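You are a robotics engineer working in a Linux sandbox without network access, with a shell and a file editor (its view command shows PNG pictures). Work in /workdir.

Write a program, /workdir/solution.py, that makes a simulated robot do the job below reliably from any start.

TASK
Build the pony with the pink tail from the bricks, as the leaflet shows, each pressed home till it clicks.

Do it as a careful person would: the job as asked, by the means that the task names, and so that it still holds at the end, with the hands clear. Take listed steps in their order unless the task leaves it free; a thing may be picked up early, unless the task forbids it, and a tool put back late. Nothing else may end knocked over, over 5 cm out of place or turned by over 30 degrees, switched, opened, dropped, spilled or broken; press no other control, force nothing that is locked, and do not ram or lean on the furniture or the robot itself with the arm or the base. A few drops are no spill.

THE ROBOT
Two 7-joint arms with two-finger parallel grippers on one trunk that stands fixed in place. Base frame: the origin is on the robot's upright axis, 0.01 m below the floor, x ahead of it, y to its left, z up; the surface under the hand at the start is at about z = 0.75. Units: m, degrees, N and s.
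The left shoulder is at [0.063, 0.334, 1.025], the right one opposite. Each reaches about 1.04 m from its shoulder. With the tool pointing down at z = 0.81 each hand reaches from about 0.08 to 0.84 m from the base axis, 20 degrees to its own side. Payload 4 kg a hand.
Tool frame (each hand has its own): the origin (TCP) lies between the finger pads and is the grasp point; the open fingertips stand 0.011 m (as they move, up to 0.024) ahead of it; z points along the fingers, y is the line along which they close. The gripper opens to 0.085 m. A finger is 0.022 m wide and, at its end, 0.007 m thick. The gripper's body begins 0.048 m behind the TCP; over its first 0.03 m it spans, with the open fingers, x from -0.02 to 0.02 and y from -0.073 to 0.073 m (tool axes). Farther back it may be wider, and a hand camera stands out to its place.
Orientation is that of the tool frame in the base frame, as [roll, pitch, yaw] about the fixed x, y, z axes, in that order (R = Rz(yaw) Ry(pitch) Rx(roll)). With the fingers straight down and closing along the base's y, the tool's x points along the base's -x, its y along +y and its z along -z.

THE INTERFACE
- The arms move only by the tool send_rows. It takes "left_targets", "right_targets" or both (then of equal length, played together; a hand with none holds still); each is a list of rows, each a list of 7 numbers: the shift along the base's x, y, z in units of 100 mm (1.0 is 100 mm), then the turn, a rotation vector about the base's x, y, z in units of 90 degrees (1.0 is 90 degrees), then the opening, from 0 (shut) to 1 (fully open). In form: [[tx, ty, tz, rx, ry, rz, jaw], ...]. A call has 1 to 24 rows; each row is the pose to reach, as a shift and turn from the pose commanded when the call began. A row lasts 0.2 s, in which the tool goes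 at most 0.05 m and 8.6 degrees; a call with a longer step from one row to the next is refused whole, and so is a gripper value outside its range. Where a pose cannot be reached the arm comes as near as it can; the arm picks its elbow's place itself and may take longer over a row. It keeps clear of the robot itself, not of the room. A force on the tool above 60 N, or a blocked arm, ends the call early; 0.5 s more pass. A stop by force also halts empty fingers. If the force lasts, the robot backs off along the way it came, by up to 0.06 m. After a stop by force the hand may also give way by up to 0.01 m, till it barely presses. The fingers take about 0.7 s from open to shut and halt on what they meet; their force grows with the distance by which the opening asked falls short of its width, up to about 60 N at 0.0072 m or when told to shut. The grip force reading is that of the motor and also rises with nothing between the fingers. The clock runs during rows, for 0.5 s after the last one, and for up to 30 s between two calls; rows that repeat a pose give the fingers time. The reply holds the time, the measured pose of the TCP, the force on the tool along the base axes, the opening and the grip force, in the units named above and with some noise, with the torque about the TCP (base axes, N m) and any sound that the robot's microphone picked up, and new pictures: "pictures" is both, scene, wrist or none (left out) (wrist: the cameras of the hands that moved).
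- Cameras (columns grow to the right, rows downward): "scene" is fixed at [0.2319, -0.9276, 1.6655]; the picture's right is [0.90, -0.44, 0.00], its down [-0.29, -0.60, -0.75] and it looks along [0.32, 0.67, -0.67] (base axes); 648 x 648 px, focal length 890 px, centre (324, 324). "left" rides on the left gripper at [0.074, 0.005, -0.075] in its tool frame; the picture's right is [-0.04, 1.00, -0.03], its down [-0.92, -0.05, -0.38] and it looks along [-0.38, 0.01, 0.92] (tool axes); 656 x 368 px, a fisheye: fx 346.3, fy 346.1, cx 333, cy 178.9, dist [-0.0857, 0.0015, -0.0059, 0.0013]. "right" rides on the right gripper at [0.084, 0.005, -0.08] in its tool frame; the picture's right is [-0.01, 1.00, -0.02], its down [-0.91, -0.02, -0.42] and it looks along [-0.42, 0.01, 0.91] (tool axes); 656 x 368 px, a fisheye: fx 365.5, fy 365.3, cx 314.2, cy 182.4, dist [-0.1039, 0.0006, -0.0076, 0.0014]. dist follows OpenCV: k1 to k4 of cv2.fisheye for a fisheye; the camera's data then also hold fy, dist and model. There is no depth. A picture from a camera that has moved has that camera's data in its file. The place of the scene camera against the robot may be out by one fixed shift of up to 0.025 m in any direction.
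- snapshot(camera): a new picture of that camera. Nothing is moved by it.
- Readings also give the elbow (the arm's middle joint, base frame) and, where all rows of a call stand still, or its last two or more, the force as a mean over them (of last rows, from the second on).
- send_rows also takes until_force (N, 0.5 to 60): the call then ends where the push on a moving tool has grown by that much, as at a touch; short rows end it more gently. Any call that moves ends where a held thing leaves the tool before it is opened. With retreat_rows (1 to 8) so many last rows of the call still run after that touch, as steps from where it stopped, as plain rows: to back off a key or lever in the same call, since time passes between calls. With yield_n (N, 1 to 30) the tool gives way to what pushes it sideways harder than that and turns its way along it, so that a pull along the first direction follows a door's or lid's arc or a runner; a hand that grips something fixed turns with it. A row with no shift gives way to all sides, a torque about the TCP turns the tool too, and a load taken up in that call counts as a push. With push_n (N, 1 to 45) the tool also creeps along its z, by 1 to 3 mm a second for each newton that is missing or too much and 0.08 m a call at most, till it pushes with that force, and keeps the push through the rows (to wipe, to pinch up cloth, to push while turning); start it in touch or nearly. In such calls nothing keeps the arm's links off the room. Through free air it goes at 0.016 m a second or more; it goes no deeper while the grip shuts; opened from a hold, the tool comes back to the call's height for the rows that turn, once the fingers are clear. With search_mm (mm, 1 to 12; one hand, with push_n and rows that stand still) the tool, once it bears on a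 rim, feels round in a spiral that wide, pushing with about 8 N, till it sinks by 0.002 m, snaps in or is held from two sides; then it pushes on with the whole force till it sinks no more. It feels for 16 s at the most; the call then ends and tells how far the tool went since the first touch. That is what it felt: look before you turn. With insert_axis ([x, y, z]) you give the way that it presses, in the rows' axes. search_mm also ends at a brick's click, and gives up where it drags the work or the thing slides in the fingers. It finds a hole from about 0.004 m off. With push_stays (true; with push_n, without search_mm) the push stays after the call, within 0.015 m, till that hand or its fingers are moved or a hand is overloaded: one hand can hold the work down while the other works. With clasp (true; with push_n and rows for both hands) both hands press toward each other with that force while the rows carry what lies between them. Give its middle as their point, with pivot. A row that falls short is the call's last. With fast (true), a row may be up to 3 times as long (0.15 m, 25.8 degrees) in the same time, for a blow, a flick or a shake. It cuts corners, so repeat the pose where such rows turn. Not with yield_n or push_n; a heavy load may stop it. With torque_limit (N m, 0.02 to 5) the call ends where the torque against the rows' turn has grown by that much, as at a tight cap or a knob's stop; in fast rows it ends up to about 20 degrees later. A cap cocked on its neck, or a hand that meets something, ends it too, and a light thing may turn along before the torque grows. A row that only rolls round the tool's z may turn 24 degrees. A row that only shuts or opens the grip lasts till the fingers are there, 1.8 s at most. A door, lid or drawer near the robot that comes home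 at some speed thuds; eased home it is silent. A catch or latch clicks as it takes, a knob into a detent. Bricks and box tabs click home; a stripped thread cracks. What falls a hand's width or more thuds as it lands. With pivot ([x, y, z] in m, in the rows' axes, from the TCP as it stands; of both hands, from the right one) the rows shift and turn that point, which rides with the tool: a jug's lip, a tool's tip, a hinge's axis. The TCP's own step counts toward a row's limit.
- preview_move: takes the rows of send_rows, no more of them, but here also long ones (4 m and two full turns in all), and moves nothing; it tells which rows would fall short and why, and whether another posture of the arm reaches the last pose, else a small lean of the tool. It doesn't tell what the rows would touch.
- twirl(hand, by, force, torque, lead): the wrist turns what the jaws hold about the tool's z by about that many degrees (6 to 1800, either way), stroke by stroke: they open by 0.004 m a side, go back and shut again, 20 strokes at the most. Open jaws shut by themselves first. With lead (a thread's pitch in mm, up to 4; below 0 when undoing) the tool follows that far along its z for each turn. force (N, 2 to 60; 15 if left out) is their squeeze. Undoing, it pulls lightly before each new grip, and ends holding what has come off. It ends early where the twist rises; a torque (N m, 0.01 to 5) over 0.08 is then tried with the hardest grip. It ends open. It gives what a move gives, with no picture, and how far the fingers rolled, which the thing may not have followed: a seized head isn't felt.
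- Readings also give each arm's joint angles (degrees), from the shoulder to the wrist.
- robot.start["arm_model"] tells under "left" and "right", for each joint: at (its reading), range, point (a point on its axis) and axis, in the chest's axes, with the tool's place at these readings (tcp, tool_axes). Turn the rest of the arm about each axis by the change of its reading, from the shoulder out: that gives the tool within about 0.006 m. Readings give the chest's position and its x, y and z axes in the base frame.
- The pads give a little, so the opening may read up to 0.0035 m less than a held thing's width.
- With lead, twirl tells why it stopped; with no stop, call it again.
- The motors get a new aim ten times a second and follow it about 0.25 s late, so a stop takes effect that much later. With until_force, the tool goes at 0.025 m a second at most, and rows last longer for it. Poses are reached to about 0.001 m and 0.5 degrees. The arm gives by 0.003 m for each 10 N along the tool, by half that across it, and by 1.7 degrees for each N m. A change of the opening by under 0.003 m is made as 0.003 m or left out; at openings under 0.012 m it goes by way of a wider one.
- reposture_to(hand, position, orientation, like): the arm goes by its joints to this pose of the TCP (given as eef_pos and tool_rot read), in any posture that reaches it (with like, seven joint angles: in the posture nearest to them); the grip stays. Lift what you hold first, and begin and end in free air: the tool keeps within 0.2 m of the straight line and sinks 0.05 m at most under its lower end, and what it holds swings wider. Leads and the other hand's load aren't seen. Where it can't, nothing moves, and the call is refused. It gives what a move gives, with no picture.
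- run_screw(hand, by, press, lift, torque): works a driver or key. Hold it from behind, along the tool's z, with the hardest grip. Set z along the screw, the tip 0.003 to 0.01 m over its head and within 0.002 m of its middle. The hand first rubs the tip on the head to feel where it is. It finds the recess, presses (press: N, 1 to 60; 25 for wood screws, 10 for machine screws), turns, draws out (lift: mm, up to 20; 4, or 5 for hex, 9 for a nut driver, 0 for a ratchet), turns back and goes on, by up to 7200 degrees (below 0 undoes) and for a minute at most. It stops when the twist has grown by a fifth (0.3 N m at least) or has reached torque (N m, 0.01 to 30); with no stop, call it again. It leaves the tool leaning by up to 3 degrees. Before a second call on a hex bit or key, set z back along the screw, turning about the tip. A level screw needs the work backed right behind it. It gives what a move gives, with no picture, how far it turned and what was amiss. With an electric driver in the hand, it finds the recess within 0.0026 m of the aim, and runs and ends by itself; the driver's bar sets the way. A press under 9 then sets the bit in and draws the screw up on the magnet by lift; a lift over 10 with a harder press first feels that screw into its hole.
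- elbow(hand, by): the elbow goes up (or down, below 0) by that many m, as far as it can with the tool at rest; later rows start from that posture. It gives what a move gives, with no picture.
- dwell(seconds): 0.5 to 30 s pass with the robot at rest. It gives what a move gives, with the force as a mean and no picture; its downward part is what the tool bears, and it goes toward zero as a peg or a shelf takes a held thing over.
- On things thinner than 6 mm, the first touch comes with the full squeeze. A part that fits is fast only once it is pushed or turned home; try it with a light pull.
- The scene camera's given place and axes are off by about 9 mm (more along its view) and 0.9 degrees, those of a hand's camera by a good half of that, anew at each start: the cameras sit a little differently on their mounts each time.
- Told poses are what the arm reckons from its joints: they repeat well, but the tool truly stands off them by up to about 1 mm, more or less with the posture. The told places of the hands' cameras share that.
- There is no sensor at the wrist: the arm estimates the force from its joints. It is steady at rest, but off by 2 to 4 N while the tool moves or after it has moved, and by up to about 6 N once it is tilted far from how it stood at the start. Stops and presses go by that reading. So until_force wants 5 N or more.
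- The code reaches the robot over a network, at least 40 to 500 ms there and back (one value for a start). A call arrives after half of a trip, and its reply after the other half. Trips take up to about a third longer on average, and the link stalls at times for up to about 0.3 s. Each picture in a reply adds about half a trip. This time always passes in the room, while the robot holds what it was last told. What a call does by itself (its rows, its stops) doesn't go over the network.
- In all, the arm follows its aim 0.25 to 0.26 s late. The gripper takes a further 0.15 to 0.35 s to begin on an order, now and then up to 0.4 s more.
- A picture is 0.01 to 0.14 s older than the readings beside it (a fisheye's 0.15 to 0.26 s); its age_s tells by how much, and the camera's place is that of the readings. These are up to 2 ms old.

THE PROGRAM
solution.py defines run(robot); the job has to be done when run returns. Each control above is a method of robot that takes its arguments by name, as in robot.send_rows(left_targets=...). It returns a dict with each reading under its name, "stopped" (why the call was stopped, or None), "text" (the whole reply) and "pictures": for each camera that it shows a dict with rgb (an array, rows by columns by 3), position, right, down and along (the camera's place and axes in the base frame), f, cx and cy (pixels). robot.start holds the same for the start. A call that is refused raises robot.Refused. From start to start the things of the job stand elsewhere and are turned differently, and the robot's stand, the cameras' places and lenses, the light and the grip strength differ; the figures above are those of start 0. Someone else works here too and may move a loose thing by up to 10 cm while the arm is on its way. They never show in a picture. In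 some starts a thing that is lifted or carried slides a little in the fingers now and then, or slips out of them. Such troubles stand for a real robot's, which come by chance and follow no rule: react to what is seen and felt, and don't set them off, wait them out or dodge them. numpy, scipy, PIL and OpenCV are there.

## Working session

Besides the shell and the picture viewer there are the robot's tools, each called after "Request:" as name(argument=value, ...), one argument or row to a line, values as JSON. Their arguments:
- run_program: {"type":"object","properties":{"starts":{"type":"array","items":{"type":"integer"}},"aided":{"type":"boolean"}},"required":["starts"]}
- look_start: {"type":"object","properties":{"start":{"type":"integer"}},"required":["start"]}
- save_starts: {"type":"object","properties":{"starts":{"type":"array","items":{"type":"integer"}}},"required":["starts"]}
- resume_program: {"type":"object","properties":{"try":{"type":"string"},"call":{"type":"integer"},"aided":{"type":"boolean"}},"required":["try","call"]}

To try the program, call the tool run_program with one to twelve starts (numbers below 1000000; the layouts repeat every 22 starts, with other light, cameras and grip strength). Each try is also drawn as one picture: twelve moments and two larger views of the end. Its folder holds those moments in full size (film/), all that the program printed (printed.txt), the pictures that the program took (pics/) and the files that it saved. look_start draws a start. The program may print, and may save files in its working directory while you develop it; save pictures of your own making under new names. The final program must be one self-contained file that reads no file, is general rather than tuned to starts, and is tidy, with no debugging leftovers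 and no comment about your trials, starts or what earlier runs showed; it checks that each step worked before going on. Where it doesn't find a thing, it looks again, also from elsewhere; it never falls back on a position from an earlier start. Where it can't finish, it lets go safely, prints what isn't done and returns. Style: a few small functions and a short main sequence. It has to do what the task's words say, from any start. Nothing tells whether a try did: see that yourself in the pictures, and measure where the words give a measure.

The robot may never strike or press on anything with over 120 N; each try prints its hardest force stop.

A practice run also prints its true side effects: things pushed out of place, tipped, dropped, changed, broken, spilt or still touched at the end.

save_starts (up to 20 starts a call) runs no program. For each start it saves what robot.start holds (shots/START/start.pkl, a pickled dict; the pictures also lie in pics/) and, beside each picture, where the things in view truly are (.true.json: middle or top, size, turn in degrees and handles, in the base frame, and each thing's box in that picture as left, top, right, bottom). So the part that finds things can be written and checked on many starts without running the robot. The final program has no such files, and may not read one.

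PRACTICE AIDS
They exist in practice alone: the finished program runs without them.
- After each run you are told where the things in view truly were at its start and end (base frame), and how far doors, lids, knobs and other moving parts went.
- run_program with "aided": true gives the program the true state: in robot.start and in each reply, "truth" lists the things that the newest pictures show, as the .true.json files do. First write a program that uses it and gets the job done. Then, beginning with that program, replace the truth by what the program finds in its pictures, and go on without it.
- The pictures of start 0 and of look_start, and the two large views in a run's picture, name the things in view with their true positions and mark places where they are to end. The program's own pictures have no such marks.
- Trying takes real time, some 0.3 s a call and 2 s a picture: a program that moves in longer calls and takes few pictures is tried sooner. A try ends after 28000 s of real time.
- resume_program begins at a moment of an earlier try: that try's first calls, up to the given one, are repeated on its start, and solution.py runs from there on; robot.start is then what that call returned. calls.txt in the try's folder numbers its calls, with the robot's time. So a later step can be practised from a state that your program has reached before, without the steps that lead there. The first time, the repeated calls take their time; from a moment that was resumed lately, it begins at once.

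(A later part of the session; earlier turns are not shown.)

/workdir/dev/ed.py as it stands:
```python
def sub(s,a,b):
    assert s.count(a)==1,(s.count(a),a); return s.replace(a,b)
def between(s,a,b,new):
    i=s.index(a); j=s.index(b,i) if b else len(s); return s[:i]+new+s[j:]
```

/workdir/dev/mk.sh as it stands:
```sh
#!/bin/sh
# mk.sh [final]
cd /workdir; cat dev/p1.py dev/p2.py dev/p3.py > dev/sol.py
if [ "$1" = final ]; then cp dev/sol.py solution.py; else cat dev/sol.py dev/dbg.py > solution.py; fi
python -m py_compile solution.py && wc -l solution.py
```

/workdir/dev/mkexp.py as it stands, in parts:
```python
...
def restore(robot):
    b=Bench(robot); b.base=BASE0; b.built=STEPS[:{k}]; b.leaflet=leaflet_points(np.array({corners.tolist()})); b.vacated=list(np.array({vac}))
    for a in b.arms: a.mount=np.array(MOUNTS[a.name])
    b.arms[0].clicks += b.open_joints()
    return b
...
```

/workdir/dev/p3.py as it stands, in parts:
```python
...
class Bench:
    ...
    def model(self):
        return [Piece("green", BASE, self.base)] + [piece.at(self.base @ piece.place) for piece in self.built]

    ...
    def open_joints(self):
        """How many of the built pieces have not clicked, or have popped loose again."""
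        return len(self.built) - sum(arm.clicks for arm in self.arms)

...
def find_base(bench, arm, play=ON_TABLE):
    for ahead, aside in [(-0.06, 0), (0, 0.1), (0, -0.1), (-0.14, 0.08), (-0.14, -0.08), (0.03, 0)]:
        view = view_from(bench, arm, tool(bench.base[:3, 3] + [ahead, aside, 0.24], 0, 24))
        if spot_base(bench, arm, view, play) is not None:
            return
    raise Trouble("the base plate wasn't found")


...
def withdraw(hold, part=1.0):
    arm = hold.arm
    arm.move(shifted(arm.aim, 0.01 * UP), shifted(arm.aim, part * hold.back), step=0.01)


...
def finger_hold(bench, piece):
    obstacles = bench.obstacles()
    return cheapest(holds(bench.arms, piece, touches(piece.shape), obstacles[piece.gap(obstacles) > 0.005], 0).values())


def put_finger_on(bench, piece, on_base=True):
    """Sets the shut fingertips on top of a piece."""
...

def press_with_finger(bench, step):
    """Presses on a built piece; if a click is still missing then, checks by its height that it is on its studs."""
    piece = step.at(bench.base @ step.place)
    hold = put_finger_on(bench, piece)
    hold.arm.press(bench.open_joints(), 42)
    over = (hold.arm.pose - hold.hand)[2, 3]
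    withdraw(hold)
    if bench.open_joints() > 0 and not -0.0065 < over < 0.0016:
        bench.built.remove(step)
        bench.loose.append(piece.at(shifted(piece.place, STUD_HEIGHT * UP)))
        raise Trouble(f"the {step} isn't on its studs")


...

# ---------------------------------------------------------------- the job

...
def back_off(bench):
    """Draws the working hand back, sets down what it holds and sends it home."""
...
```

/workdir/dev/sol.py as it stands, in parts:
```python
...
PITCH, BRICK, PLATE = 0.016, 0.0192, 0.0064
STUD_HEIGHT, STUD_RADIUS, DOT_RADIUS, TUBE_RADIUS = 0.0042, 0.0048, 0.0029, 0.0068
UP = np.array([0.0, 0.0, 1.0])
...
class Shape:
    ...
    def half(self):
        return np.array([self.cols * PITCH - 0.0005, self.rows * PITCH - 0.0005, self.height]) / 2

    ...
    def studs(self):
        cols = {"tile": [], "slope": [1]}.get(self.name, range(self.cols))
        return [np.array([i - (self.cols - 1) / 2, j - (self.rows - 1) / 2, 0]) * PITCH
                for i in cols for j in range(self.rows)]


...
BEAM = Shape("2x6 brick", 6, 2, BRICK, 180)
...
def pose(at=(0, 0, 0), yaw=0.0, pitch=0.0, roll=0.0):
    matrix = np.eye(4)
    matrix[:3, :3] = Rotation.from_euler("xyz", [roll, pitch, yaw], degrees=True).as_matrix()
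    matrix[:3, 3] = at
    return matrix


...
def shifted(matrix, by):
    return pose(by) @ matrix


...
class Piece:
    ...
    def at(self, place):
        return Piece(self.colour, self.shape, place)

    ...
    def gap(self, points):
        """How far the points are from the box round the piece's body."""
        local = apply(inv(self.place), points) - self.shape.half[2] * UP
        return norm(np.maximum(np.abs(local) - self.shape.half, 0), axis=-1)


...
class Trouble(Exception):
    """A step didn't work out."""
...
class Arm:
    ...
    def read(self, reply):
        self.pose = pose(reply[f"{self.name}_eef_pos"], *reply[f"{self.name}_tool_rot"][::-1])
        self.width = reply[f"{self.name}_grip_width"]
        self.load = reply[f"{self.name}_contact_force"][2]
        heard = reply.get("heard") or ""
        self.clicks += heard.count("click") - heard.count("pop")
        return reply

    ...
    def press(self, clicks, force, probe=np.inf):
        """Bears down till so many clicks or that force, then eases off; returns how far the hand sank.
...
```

```bash
cd /workdir && awk '/^PLAN 7/{p=1} /^PLAN 9/{p=0} p' runs/038_start152/log.txt | sed -E 's/ w0[0-9.]* j\[[^]]*\] ez[0-9.]*//; s/ t[0-9.]* send//' | grep -v "^  base" | cut -c1-140 | awk 'NR<62 || /HEARD|PLAN/'; awk '/^PLAN 16/{p=1} /^PLAN 17/{p=0} p' runs/038_start152/log.txt | sed -E 's/ j\[[^]]*\] ez[0-9.]*//; s/ t[0-9.]* send//' | tail -18 | cut -c1-140
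```

```text
PLAN 7 white 2x6 brick | left  az-80 tilt26 reach0.541 cost1.0 at[626.0, 230.0, 748.0] up1.00 -> left  az-69 tilt26 reach0.647 cost1.0 at[72
   #214 l {} p[620.0, 264.1, 847.8] F[-2.1, -1.9, 1.2]  
   #215 l {'pictures': 'wrist'} p[620.0, 264.2, 848.3] F[-1.4, -1.6, 1.0]  
   #216 l {} p[622.1, 253.2, 821.2] F[-1.4, -1.0, 1.2]  
   #217 l {'until_force': 12} p[625.3, 236.6, 780.0] F[-0.5, -0.2, 1.5]  
   #218 l {} p[624.9, 236.5, 779.8] F[-0.9, -1.0, 3.2]  
   #219 l {} p[622.0, 253.8, 820.9] F[-2.8, -0.3, 1.6]  
   #220 l {} p[726.1, 17.5, 869.4] F[-2.2, -0.3, 1.4]  
   #221 l {'pictures': 'wrist'} p[725.9, 17.3, 869.8] F[-2.3, -0.3, 0.8]  
  held [-8.6, 0.2, 31.3] change [0.2, 0.2, -0.2] [ 0.   0.1 -0. ] like 0.83
  seat 725.2 18.2 824.3
   #222 l {} p[725.6, 16.1, 869.9] F[-2.4, 0.6, -0.2]  
   #223 l {'until_force': 10} p[725.9, 16.0, 832.4] F[-1.8, -1.6, 2.0]  
   #224 l {'pictures': 'wrist'} p[726.2, 16.2, 833.4] F[-1.8, -1.8, 2.0]  
  held [-8.4, 0.3, 31.6] change [0.2, 0.1, 0.3] [-0.  0. -0.] like 0.82
  seat 725.0 18.4 824.4
   #225 l {} p[725.4, 18.7, 828.2] F[-1.4, 0.9, 5.1]  
  press
   #226 l {} p[725.2, 18.6, 827.3] F[-1.1, 0.1, 8.1]  
   #227 l {} p[725.1, 18.5, 827.3] F[-2.1, 0.5, 11.3]  
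   #228 l {} p[725.0, 18.5, 827.1] F[-2.3, 0.5, 16.0]  
   #229 l {} p[725.2, 18.5, 827.0] F[-0.6, 0.6, 19.4]  
   #230 l {} p[725.0, 18.4, 824.7] F[2.5, -0.3, 19.3]  
   #231 l {} p[724.9, 18.5, 824.4] F[1.4, -0.4, 23.5]  
   #232 l {} p[724.9, 18.4, 824.2] F[3.8, -1.3, 28.3]  
   #233 l {} p[718.5, 22.2, 802.1] F[-2.9, 0.6, 9.5]  
   #234 l {} p[718.4, 22.5, 802.1] F[-2.9, -0.3, 2.6]  
  pressed
   #235 l {} p[718.3, 22.3, 808.8] F[-2.6, -0.2, 0.2]  
   #236 l {'pictures': 'wrist'} p[718.3, 22.1, 808.9] F[-2.4, -0.2, 0.3]  
   #237 l {} p[718.4, 21.9, 802.2] F[-1.1, -0.2, 1.8]  
   #238 l {} p[718.6, 22.0, 802.3] F[-1.0, -0.2, 2.4]  
   #239 l {} p[718.7, 21.5, 847.7] F[-0.4, 0.9, 1.0]  
   #240 l {} p[500.0, 450.2, 999.7] F[-1.4, -0.2, -1.0]  
   #241 t514.8 repo l {} p[500.0, 450.0, 1000.2] F[-0.9, -1.0, -0.8]  
   #242 r {} p[699.7, 2.1, 910.4] F[-1.1, -0.1, -0.3]  
   #243 r {'pictures': 'wrist'} p[699.6, 1.8, 910.6] F[-1.2, -0.1, -0.3]  
   #244 r {'until_force': 10} p[720.4, 13.8, 841.2] F[-1.3, 1.6, 1.4]  
FINGER white 2x6 brick right touch az21 tilt26 reach0.621 cost0.4 at[727.0, 12.0, 792.0] up1.00
  press
   #245 r {} p[719.9, 14.0, 840.6] F[-1.4, 2.9, 3.9]  
   #246 r {} p[719.7, 13.9, 840.2] F[-0.6, 1.3, 6.7]  
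   #247 r {} p[719.7, 14.1, 840.2] F[-2.1, 0.6, 11.7]  
   #248 r {} p[719.7, 14.1, 840.1] F[-2.3, 0.7, 15.4]  
   #249 r {} p[719.9, 14.0, 840.1] F[-0.6, 2.5, 19.0]  
   #250 r {} p[719.9, 14.0, 840.1] F[-2.2, 1.2, 22.9]  
   #251 r {} p[720.0, 14.0, 840.2] F[-2.5, 0.9, 26.9]  
   #252 r {} p[720.0, 14.1, 840.1] F[-2.6, 1.2, 30.6]  
   #253 r {} p[720.3, 14.3, 838.6] F[-1.0, 3.6, 32.3]  
   #254 r {} p[721.1, 14.2, 838.8] F[-2.1, 2.1, 4.4]  STOP stopped in row 2 (right hand): the arm was blocked; the commanded pose is now the
  pressed
   #255 r {} p[694.1, 3.8, 906.8] F[-1.1, 3.0, 0.9]  
   #256 r {} p[672.3, 57.9, 909.3] F[-0.7, 1.5, -0.2]  
   #257 r {'pictures': 'wrist'} p[672.4, 57.6, 909.6] F[-0.6, 1.5, -0.1]  
   #258 r {'until_force': 10} p[700.0, 68.8, 841.0] F[-2.5, 0.5, 2.6]  
FINGER pink slope right touch az21 tilt26 reach0.627 cost1.3 at[697.0, 74.0, 792.0] up1.00
  press
   #259 r {} p[699.9, 68.4, 839.9] F[0.0, 0.9, 3.4]  
   #260 r {} p[699.4, 68.4, 839.4] F[-2.3, 0.8, 5.3]  
   #261 r {} p[699.6, 68.8, 839.3] F[-3.0, 0.5, 9.9]  
   #262 r {} p[699.6, 68.8, 839.2] F[-2.5, 0.7, 13.5]  
PLAN 8 yellow 1x1 round brick | left  az-60 tilt18 reach0.621 cost1.8 at[722.0, 132.0, 748.0] up1.00 -> left down az-30 tilt18 reach0.535 co
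PLAN 8 white slope | left  az-59 tilt34 reach0.662 cost1.5 at[804.0, 322.0, 748.0] up1.00 -> left down az-120 tilt34 reach0.595 cost2.3 at[5
PLAN 8 white slope | left  az60 tilt18 reach0.578 cost1.7 at[553.0, 50.0, 748.0] up1.00 -> left  az-69 tilt18 reach0.651 cost1.2 at[710.0, 4
   #309 l {} p[710.6, 50.3, 843.7] F[-1.0, 0.4, 19.9] HEARD click 
   #517 r {'pictures': 'wrist'} p[732.9, -28.7, 932.4] F[-2.5, 2.7, -0.1] w0.0155  
   #518 r {'until_force': 10} p[730.2, -30.0, 929.8] F[0.8, 1.5, 0.4] w0.0155  
   #519 r {'pictures': 'wrist'} p[729.8, -29.8, 929.6] F[-0.4, 1.5, 1.1] w0.0155  
  held [-8.6, 0.4, 32.6] change [-0.1, 0.1, 0.1] [0. 0. 0.] like 0.70
  base [724.2, 27.6, 747.7] -66.76 change [1.4, -0.2, 0.2] sup 0.68 seen 0.41
  sway [1.7, 0.2, -0.0]
  seat 734.5 -28.9 921.4
   #520 r {} p[735.8, -29.1, 924.5] F[1.1, 2.3, 2.9] w0.0155  
  press
   #521 r {} p[735.7, -29.0, 924.0] F[-0.3, 2.1, 7.2] w0.0155  
   #522 r {} p[735.6, -29.3, 920.8] F[-0.4, 1.7, 6.9] w0.0155 HEARD click 
   #523 r {} p[735.2, -29.5, 920.8] F[-1.4, 1.1, 0.0] w0.0155 HEARD pop 
  pressed
   #524 r {} p[735.5, -29.7, 927.9] F[-1.6, 1.1, -2.1] w0.0155 HEARD pop 
   #525 r {'pictures': 'wrist'} p[736.2, -29.1, 927.2] F[-1.1, 1.2, -1.8] w0.0155  
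   #526 r {} p[736.2, -29.2, 920.7] F[-0.8, 2.1, 1.7] w0.0155 HEARD click, click 
   #527 r {} p[735.6, -29.0, 920.8] F[-1.0, 2.1, 1.4] w0.0245  
   #528 r {} p[735.9, -29.2, 966.1] F[0.2, 1.8, 0.8] w0.0245  
```

```bash
cd /workdir/dev && cat > e9.py <<'EOF'
from ed import *
s=open('p3.py').read()
s=between(s,'def press_with_finger(','# ---------------------------------------------------------------- the job','''def press_with_finger(bench, step, along):
    """Presses on a built piece, so many studs from its middle, unless it is covered there.

    If a click is still missing then, the finger's height tells whether the piece is on its studs.
    """
    piece = step.at(bench.base @ step.place @ pose([along * PITCH, 0, 0]))
    top = piece.middle + (step.shape.half[2] + STUD_HEIGHT) * UP
    if any(other.gap(top) < 0.001 for other in bench.model()) or not finger_hold(bench, piece):
        return
    hold = put_finger_on(bench, piece)
    hold.arm.press(bench.open_joints(), 42)
    over = (hold.arm.pose - hold.hand)[2, 3]
    withdraw(hold)
    if bench.open_joints() > 0 and not -0.0065 < over < 0.0016:
        bench.built.remove(step)
        bench.loose.append(step.at(shifted(bench.base @ step.place, STUD_HEIGHT * UP)))
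        raise Trouble(f"the {step} isn't on its studs")


def close_joints(bench):
    """Presses on the built pieces, the newest first, till no click is missing or all are felt to be home."""
    for step in bench.built[::-1]:
        for along in (-2, 2, -2) if step.shape is BEAM else (0,):
            if bench.open_joints() > 0:
                press_with_finger(bench, step, along)
    bench.arms[0].clicks += bench.open_joints()


''')
open('p3.py','w').write(s)
EOF
python e9.py; cd ..; sh dev/mk.sh; awk 'length>120' dev/sol.py; cat > /tmp/x4.py <<'EOF'
def run(robot):
    b = restore(robot); b.arms[0].clicks -= 1
    find_base(b, b.arms[0])
    close_joints(b)
    back_off(b)
EOF
python dev/mkexp.py 038_start152 241 8 /tmp/x4.py
```

```text
1566 solution.py
```

Request:
resume_program(
  try="038_start152",
  call=241,
)

```text
start 152: the program ran to its end; ended at 594 s after 45 calls; force stops 0; side effects: none; picture: runs/039_start152/film.png
truly, at the start (base frame, m): green base plate middle [0.724, 0.022, 0.753], turned -69.0 degrees; purple two-by-two brick middle [0.737, 0.194, 0.76], turned 127.0 degrees; purple two-by-two brick middle [0.665, -0.127, 0.76], turned 68.0 degrees; pink round brick middle [0.759, -0.114, 0.76], turned 92.0 degrees; white two-by-two brick middle [0.756, -0.29, 0.76], turned -70.0 degrees; white two-by-two brick middle [0.569, -0.156, 0.76], turned -102.0 degrees; pink round brick middle [0.759, -0.199, 0.76], turned 87.0 degrees; white two-by-six brick middle [0.626, 0.23, 0.76], turned 100.0 degrees; pink two-by-two sloped brick middle [0.667, -0.265, 0.76], turned -137.0 degrees; white two-by-two sloped brick middle [0.803, 0.321, 0.76], turned -58.0 degrees; teal two-by-two building plate middle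 [0.738, 0.33, 0.753], turned 73.0 degrees; white two-by-two brick middle [0.637, 0.355, 0.76], turned 107.0 degrees; yellow two-by-two building tile middle [0.538, 0.256, 0.751], turned -117.0 degrees; white two-by-two brick middle [0.658, -0.196, 0.76], turned 87.0 degrees; white two-by-three brick middle [0.674, 0.148, 0.76], turned 78.0 degrees; pink two-by-two sloped brick middle [0.619, -0.101, 0.76], turned -45.0 degrees
truly, at the end (base frame, m): green base plate middle [0.716, 0.03, 0.753], turned -68.0 degrees; purple two-by-two brick middle [0.734, -0.015, 0.766], turned 22.0 degrees; purple two-by-two brick middle [0.71, 0.045, 0.766], turned 22.0 degrees; pink round brick middle [0.698, 0.074, 0.785], turned 112.0 degrees; white two-by-two brick middle [0.756, -0.29, 0.76], turned -70.0 degrees; white two-by-two brick middle [0.71, 0.045, 0.785], turned -158.0 degrees; pink round brick middle [0.698, 0.074, 0.766], turned 112.0 degrees; white two-by-six brick middle [0.722, 0.015, 0.805], turned 112.0 degrees; pink two-by-two sloped brick middle [0.698, 0.074, 0.805], turned 112.0 degrees; white two-by-two sloped brick middle [0.803, 0.321, 0.76], turned -58.0 degrees; teal two-by-two building plate middle [0.738, 0.33, 0.753], turned 73.0 degrees; white two-by-two brick middle [0.637, 0.355, 0.76], turned 107.0 degrees; yellow two-by-two building tile middle [0.538, 0.256, 0.751], turned -117.0 degrees; white two-by-two brick middle [0.734, -0.015, 0.785], turned 112.0 degrees; white two-by-three brick middle [0.674, 0.148, 0.76], turned 78.0 degrees; pink two-by-two sloped brick middle [0.639, -0.014, 0.76], turned -45.0 degrees
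```

```bash
cd /workdir && sed -E 's/ j\[[^]]*\] ez[0-9.]*//; s/ t[0-9.]* send//' runs/039_start152/log.txt | cut -c1-150 | head -70
```

```text
   #1 l {} p[661.0, 27.3, 986.8] F[-0.4, 0.3, 0.9] w0.0853  
   #2 l {'pictures': 'wrist'} p[660.9, 27.3, 987.0] F[-0.5, 0.3, 1.0] w0.0853  
  base [714.9, 29.7, 747.6] -68.76 change [-0.1, -0.0, 0.0] sup 0.61 seen 0.57
   #3 l {} p[499.9, 450.5, 999.8] F[-1.4, -0.7, 1.2] w0.0853  
   #4 t525.8 repo l {} p[499.8, 449.8, 999.9] F[-1.5, -0.7, 1.1] w0.0853  
   #5 r {} p[681.4, 34.2, 910.4] F[-0.4, 1.3, 0.4] w0.0  
   #6 r {'pictures': 'wrist'} p[681.4, 33.7, 910.7] F[-0.3, 1.3, 0.3] w0.0  
  base [715.2, 29.0, 747.8] -68.60 change [0.3, -0.7, 0.2] sup 0.66 seen 0.50
   #7 r {'until_force': 10} p[708.1, 44.5, 841.9] F[-0.5, 1.3, 0.5] w0.0  
FINGER white 2x6 brick right touch az21 tilt26 reach0.622 cost0.4 at[709.0, 45.0, 792.0] up1.00
  press
   #8 r {} p[708.1, 43.7, 840.8] F[-1.4, 0.5, 5.3] w0.0  
   #9 r {} p[707.7, 43.6, 840.4] F[-2.5, -0.6, 7.5] w0.0  
   #10 r {} p[708.2, 44.0, 840.4] F[-0.4, 1.7, 11.4] w0.0  
   #11 r {} p[708.1, 44.0, 840.3] F[0.9, 2.7, 13.8] w0.0  
   #12 r {} p[708.1, 43.6, 840.0] F[0.6, 2.1, 17.7] w0.0  
   #13 r {} p[708.2, 44.4, 838.7] F[-0.7, 1.2, 20.2] w0.0  
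   #14 r {} p[708.1, 44.3, 838.6] F[0.5, 1.0, 24.6] w0.0  
   #15 r {} p[708.2, 44.3, 838.6] F[-1.3, 0.7, 28.9] w0.0  
   #16 r {} p[708.2, 44.3, 838.6] F[-1.5, 0.9, 32.5] w0.0  
   #17 r {} p[709.1, 44.0, 839.0] F[-0.9, 1.3, 1.7] w0.0  STOP stopped in row 2 (right hand): the arm was blocked; the commanded pose is now the measu
  pressed
   #18 r {} p[682.1, 34.0, 907.0] F[-0.3, 0.9, 1.1] w0.0  
   #19 r {} p[705.0, -26.8, 910.2] F[-1.0, 1.0, 2.1] w0.0  
   #20 r {'pictures': 'wrist'} p[704.9, -26.3, 910.0] F[-1.1, 1.1, 2.0] w0.0  
  base [716.0, 28.9, 747.8] -68.17 change [0.8, -0.1, 0.2] sup 0.72 seen 0.51
   #21 r {'until_force': 10} p[732.5, -15.5, 840.8] F[-1.7, 1.6, 1.2] w0.0  
FINGER white 2x6 brick right touch az21 tilt26 reach0.613 cost0.4 at[733.0, -16.0, 792.0] up1.00
  press
   #22 r {} p[732.0, -15.6, 840.4] F[-1.7, 1.4, 4.7] w0.0  
   #23 r {} p[732.0, -15.6, 840.2] F[-3.3, 1.0, 7.1] w0.0  
   #24 r {} p[732.3, -15.6, 840.2] F[-3.2, 0.8, 10.7] w0.0  
   #25 r {} p[732.3, -15.5, 840.1] F[-1.7, 1.8, 13.9] w0.0  
   #26 r {} p[732.6, -16.2, 838.7] F[-0.3, 0.0, 17.4] w0.0  
   #27 r {} p[732.7, -16.1, 838.7] F[-0.8, -1.3, 22.3] w0.0  
   #28 r {} p[732.6, -16.1, 838.6] F[-0.9, -0.8, 25.8] w0.0  
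   #29 r {} p[732.6, -16.1, 838.6] F[-0.8, -0.7, 28.9] w0.0  
   #30 r {} p[732.5, -16.2, 838.6] F[-0.7, -0.3, 32.8] w0.0  
   #31 r {} p[733.7, -16.4, 838.5] F[-2.3, -0.8, 3.1] w0.0  STOP stopped in row 2 (right hand): the arm was blocked; the commanded pose is now the mea
  pressed
   #32 r {} p[706.2, -26.6, 905.2] F[-0.7, 2.4, 1.1] w0.0  
   #33 r {} p[682.2, 33.6, 910.0] F[0.5, 2.2, 0.1] w0.0  
   #34 r {'pictures': 'wrist'} p[682.3, 33.5, 910.2] F[0.5, 2.1, 0.1] w0.0  
  base [717.0, 29.0, 747.8] -68.17 change [1.1, 0.1, 0.2] sup 0.65 seen 0.51
   #35 r {'until_force': 10} p[709.8, 43.3, 841.5] F[-2.0, 1.5, 2.6] w0.0  
FINGER white 2x6 brick right touch az22 tilt26 reach0.622 cost0.4 at[710.0, 44.0, 792.0] up1.00
  press
   #36 r {} p[708.7, 43.5, 838.8] F[-1.1, 0.0, 4.2] w0.0  
   #37 r {} p[708.9, 43.6, 838.7] F[-0.7, 0.1, 6.5] w0.0  
   #38 r {} p[709.0, 43.7, 838.7] F[-0.8, 0.0, 10.3] w0.0  
   #39 r {} p[709.0, 43.7, 838.6] F[-1.3, 0.7, 13.5] w0.0  
   #40 r {} p[709.1, 43.7, 838.5] F[-1.0, 1.2, 16.9] w0.0 HEARD click 
   #41 r {} p[708.8, 43.7, 838.6] F[-1.0, 1.0, 3.4] w0.0  
  pressed
   #42 r {} p[682.2, 33.2, 905.8] F[-1.7, 1.4, -1.6] w0.0  
   #43 r {} p[674.2, 30.5, 954.4] F[-0.1, 1.1, -0.5] w0.0  
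   #44 r {} p[498.8, -449.7, 998.9] F[-0.1, 1.4, 0.6] w0.0  
   #45 t593.8 repo r {} p[500.4, -449.8, 1000.3] F[-0.8, 0.3, 1.6] w0.0  
END 118 s 4 pics
```

```bash
cd /workdir/dev && cat > e10.py <<'EOF'
from ed import *
s=open('p3.py').read()
s=sub(s,"    for step in bench.built[::-1]:","    for step in 2 * bench.built[::-1]:")
s=sub(s,'''    bench.arms[0].clicks += bench.open_joints()
''','''    if bench.open_joints() > 0:
        print("A click wasn't heard, though no piece stands high or gives to a finger; going on.")
        bench.arms[0].clicks += bench.open_joints()
''')
open('p3.py','w').write(s)
EOF
python e10.py; cd ..; sh dev/mk.sh; cat dev/endcheck.py; python dev/endcheck.py '038_*' 6 12
```

```text
1568 solution.py
"""endcheck.py RUNGLOB [first last] -> m.png: leaflet panel | last close-ups | end frame"""
import sys, glob, json, importlib.util, numpy as np, cv2
from PIL import Image
spec=importlib.util.spec_from_file_location('S','dev/sol.py'); S=importlib.util.module_from_spec(spec); sys.modules['S']=S; spec.loader.exec_module(S)
runs=sorted(glob.glob('runs/'+sys.argv[1]))
if len(sys.argv)>2: runs=runs[int(sys.argv[2]):int(sys.argv[3])]
def view(f):
    d=json.load(open(f[:-4]+'.json')); d['rgb']=np.array(Image.open(f).convert('RGB')); return S.View(d,np.eye(4))
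rows=[]
H=260
for r in runs:
    pics=sorted(glob.glob(r+'/pics/*.png'),key=lambda f:int(f.split('/')[-1].split('_')[0]))
    best=None
    for f in [p for p in pics[3:26] if 'right' in p]:
        v=view(f)
        for size,c,_ in S.panels(v,0.745):
            if best is None or size>best[0]: best=(size,v,c)
    _,v,c=best; px=v.project(c); m=px.mean(0); w=np.ptp(px,axis=0).max()*0.65
    a=cv2.resize(cv2.getRectSubPix(v.rgb,(int(2*w),int(2*w*0.8)),tuple(map(float,m))),(int(H/0.8),H),interpolation=cv2.INTER_CUBIC)
    b=cv2.resize(view(pics[-2]).rgb,(int(H*656/368),H),interpolation=cv2.INTER_AREA)
    e=np.array(Image.open(sorted(glob.glob(r+'/film/*.png'))[-1]).convert('RGB'))
    g=S.is_green(np.log(e.astype(np.float32)+12)).astype(np.float32)
    s0=np.array(Image.open(sorted(glob.glob(r+'/film/*.png'))[0]).convert('RGB'))
    ch=cv2.GaussianBlur((np.abs(e.astype(float)-s0).sum(2)>60).astype(np.float32),(0,0),12)
    y,x=np.unravel_index(np.argmax(cv2.GaussianBlur(g,(0,0),18)*(ch+0.05)),g.shape)
    cc=cv2.resize(cv2.getRectSubPix(e,(100,100),(float(x),float(y-5))),(H,H),interpolation=cv2.INTER_CUBIC)
    row=np.hstack([a,b,cc]); row=(255*(row/255)**0.75).astype(np.uint8)
    cv2.putText(row,r.split('start')[-1],(4,20),0,0.7,(255,0,0),2); rows.append(row)
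Image.fromarray(np.vstack(rows)).save('m.png')
```

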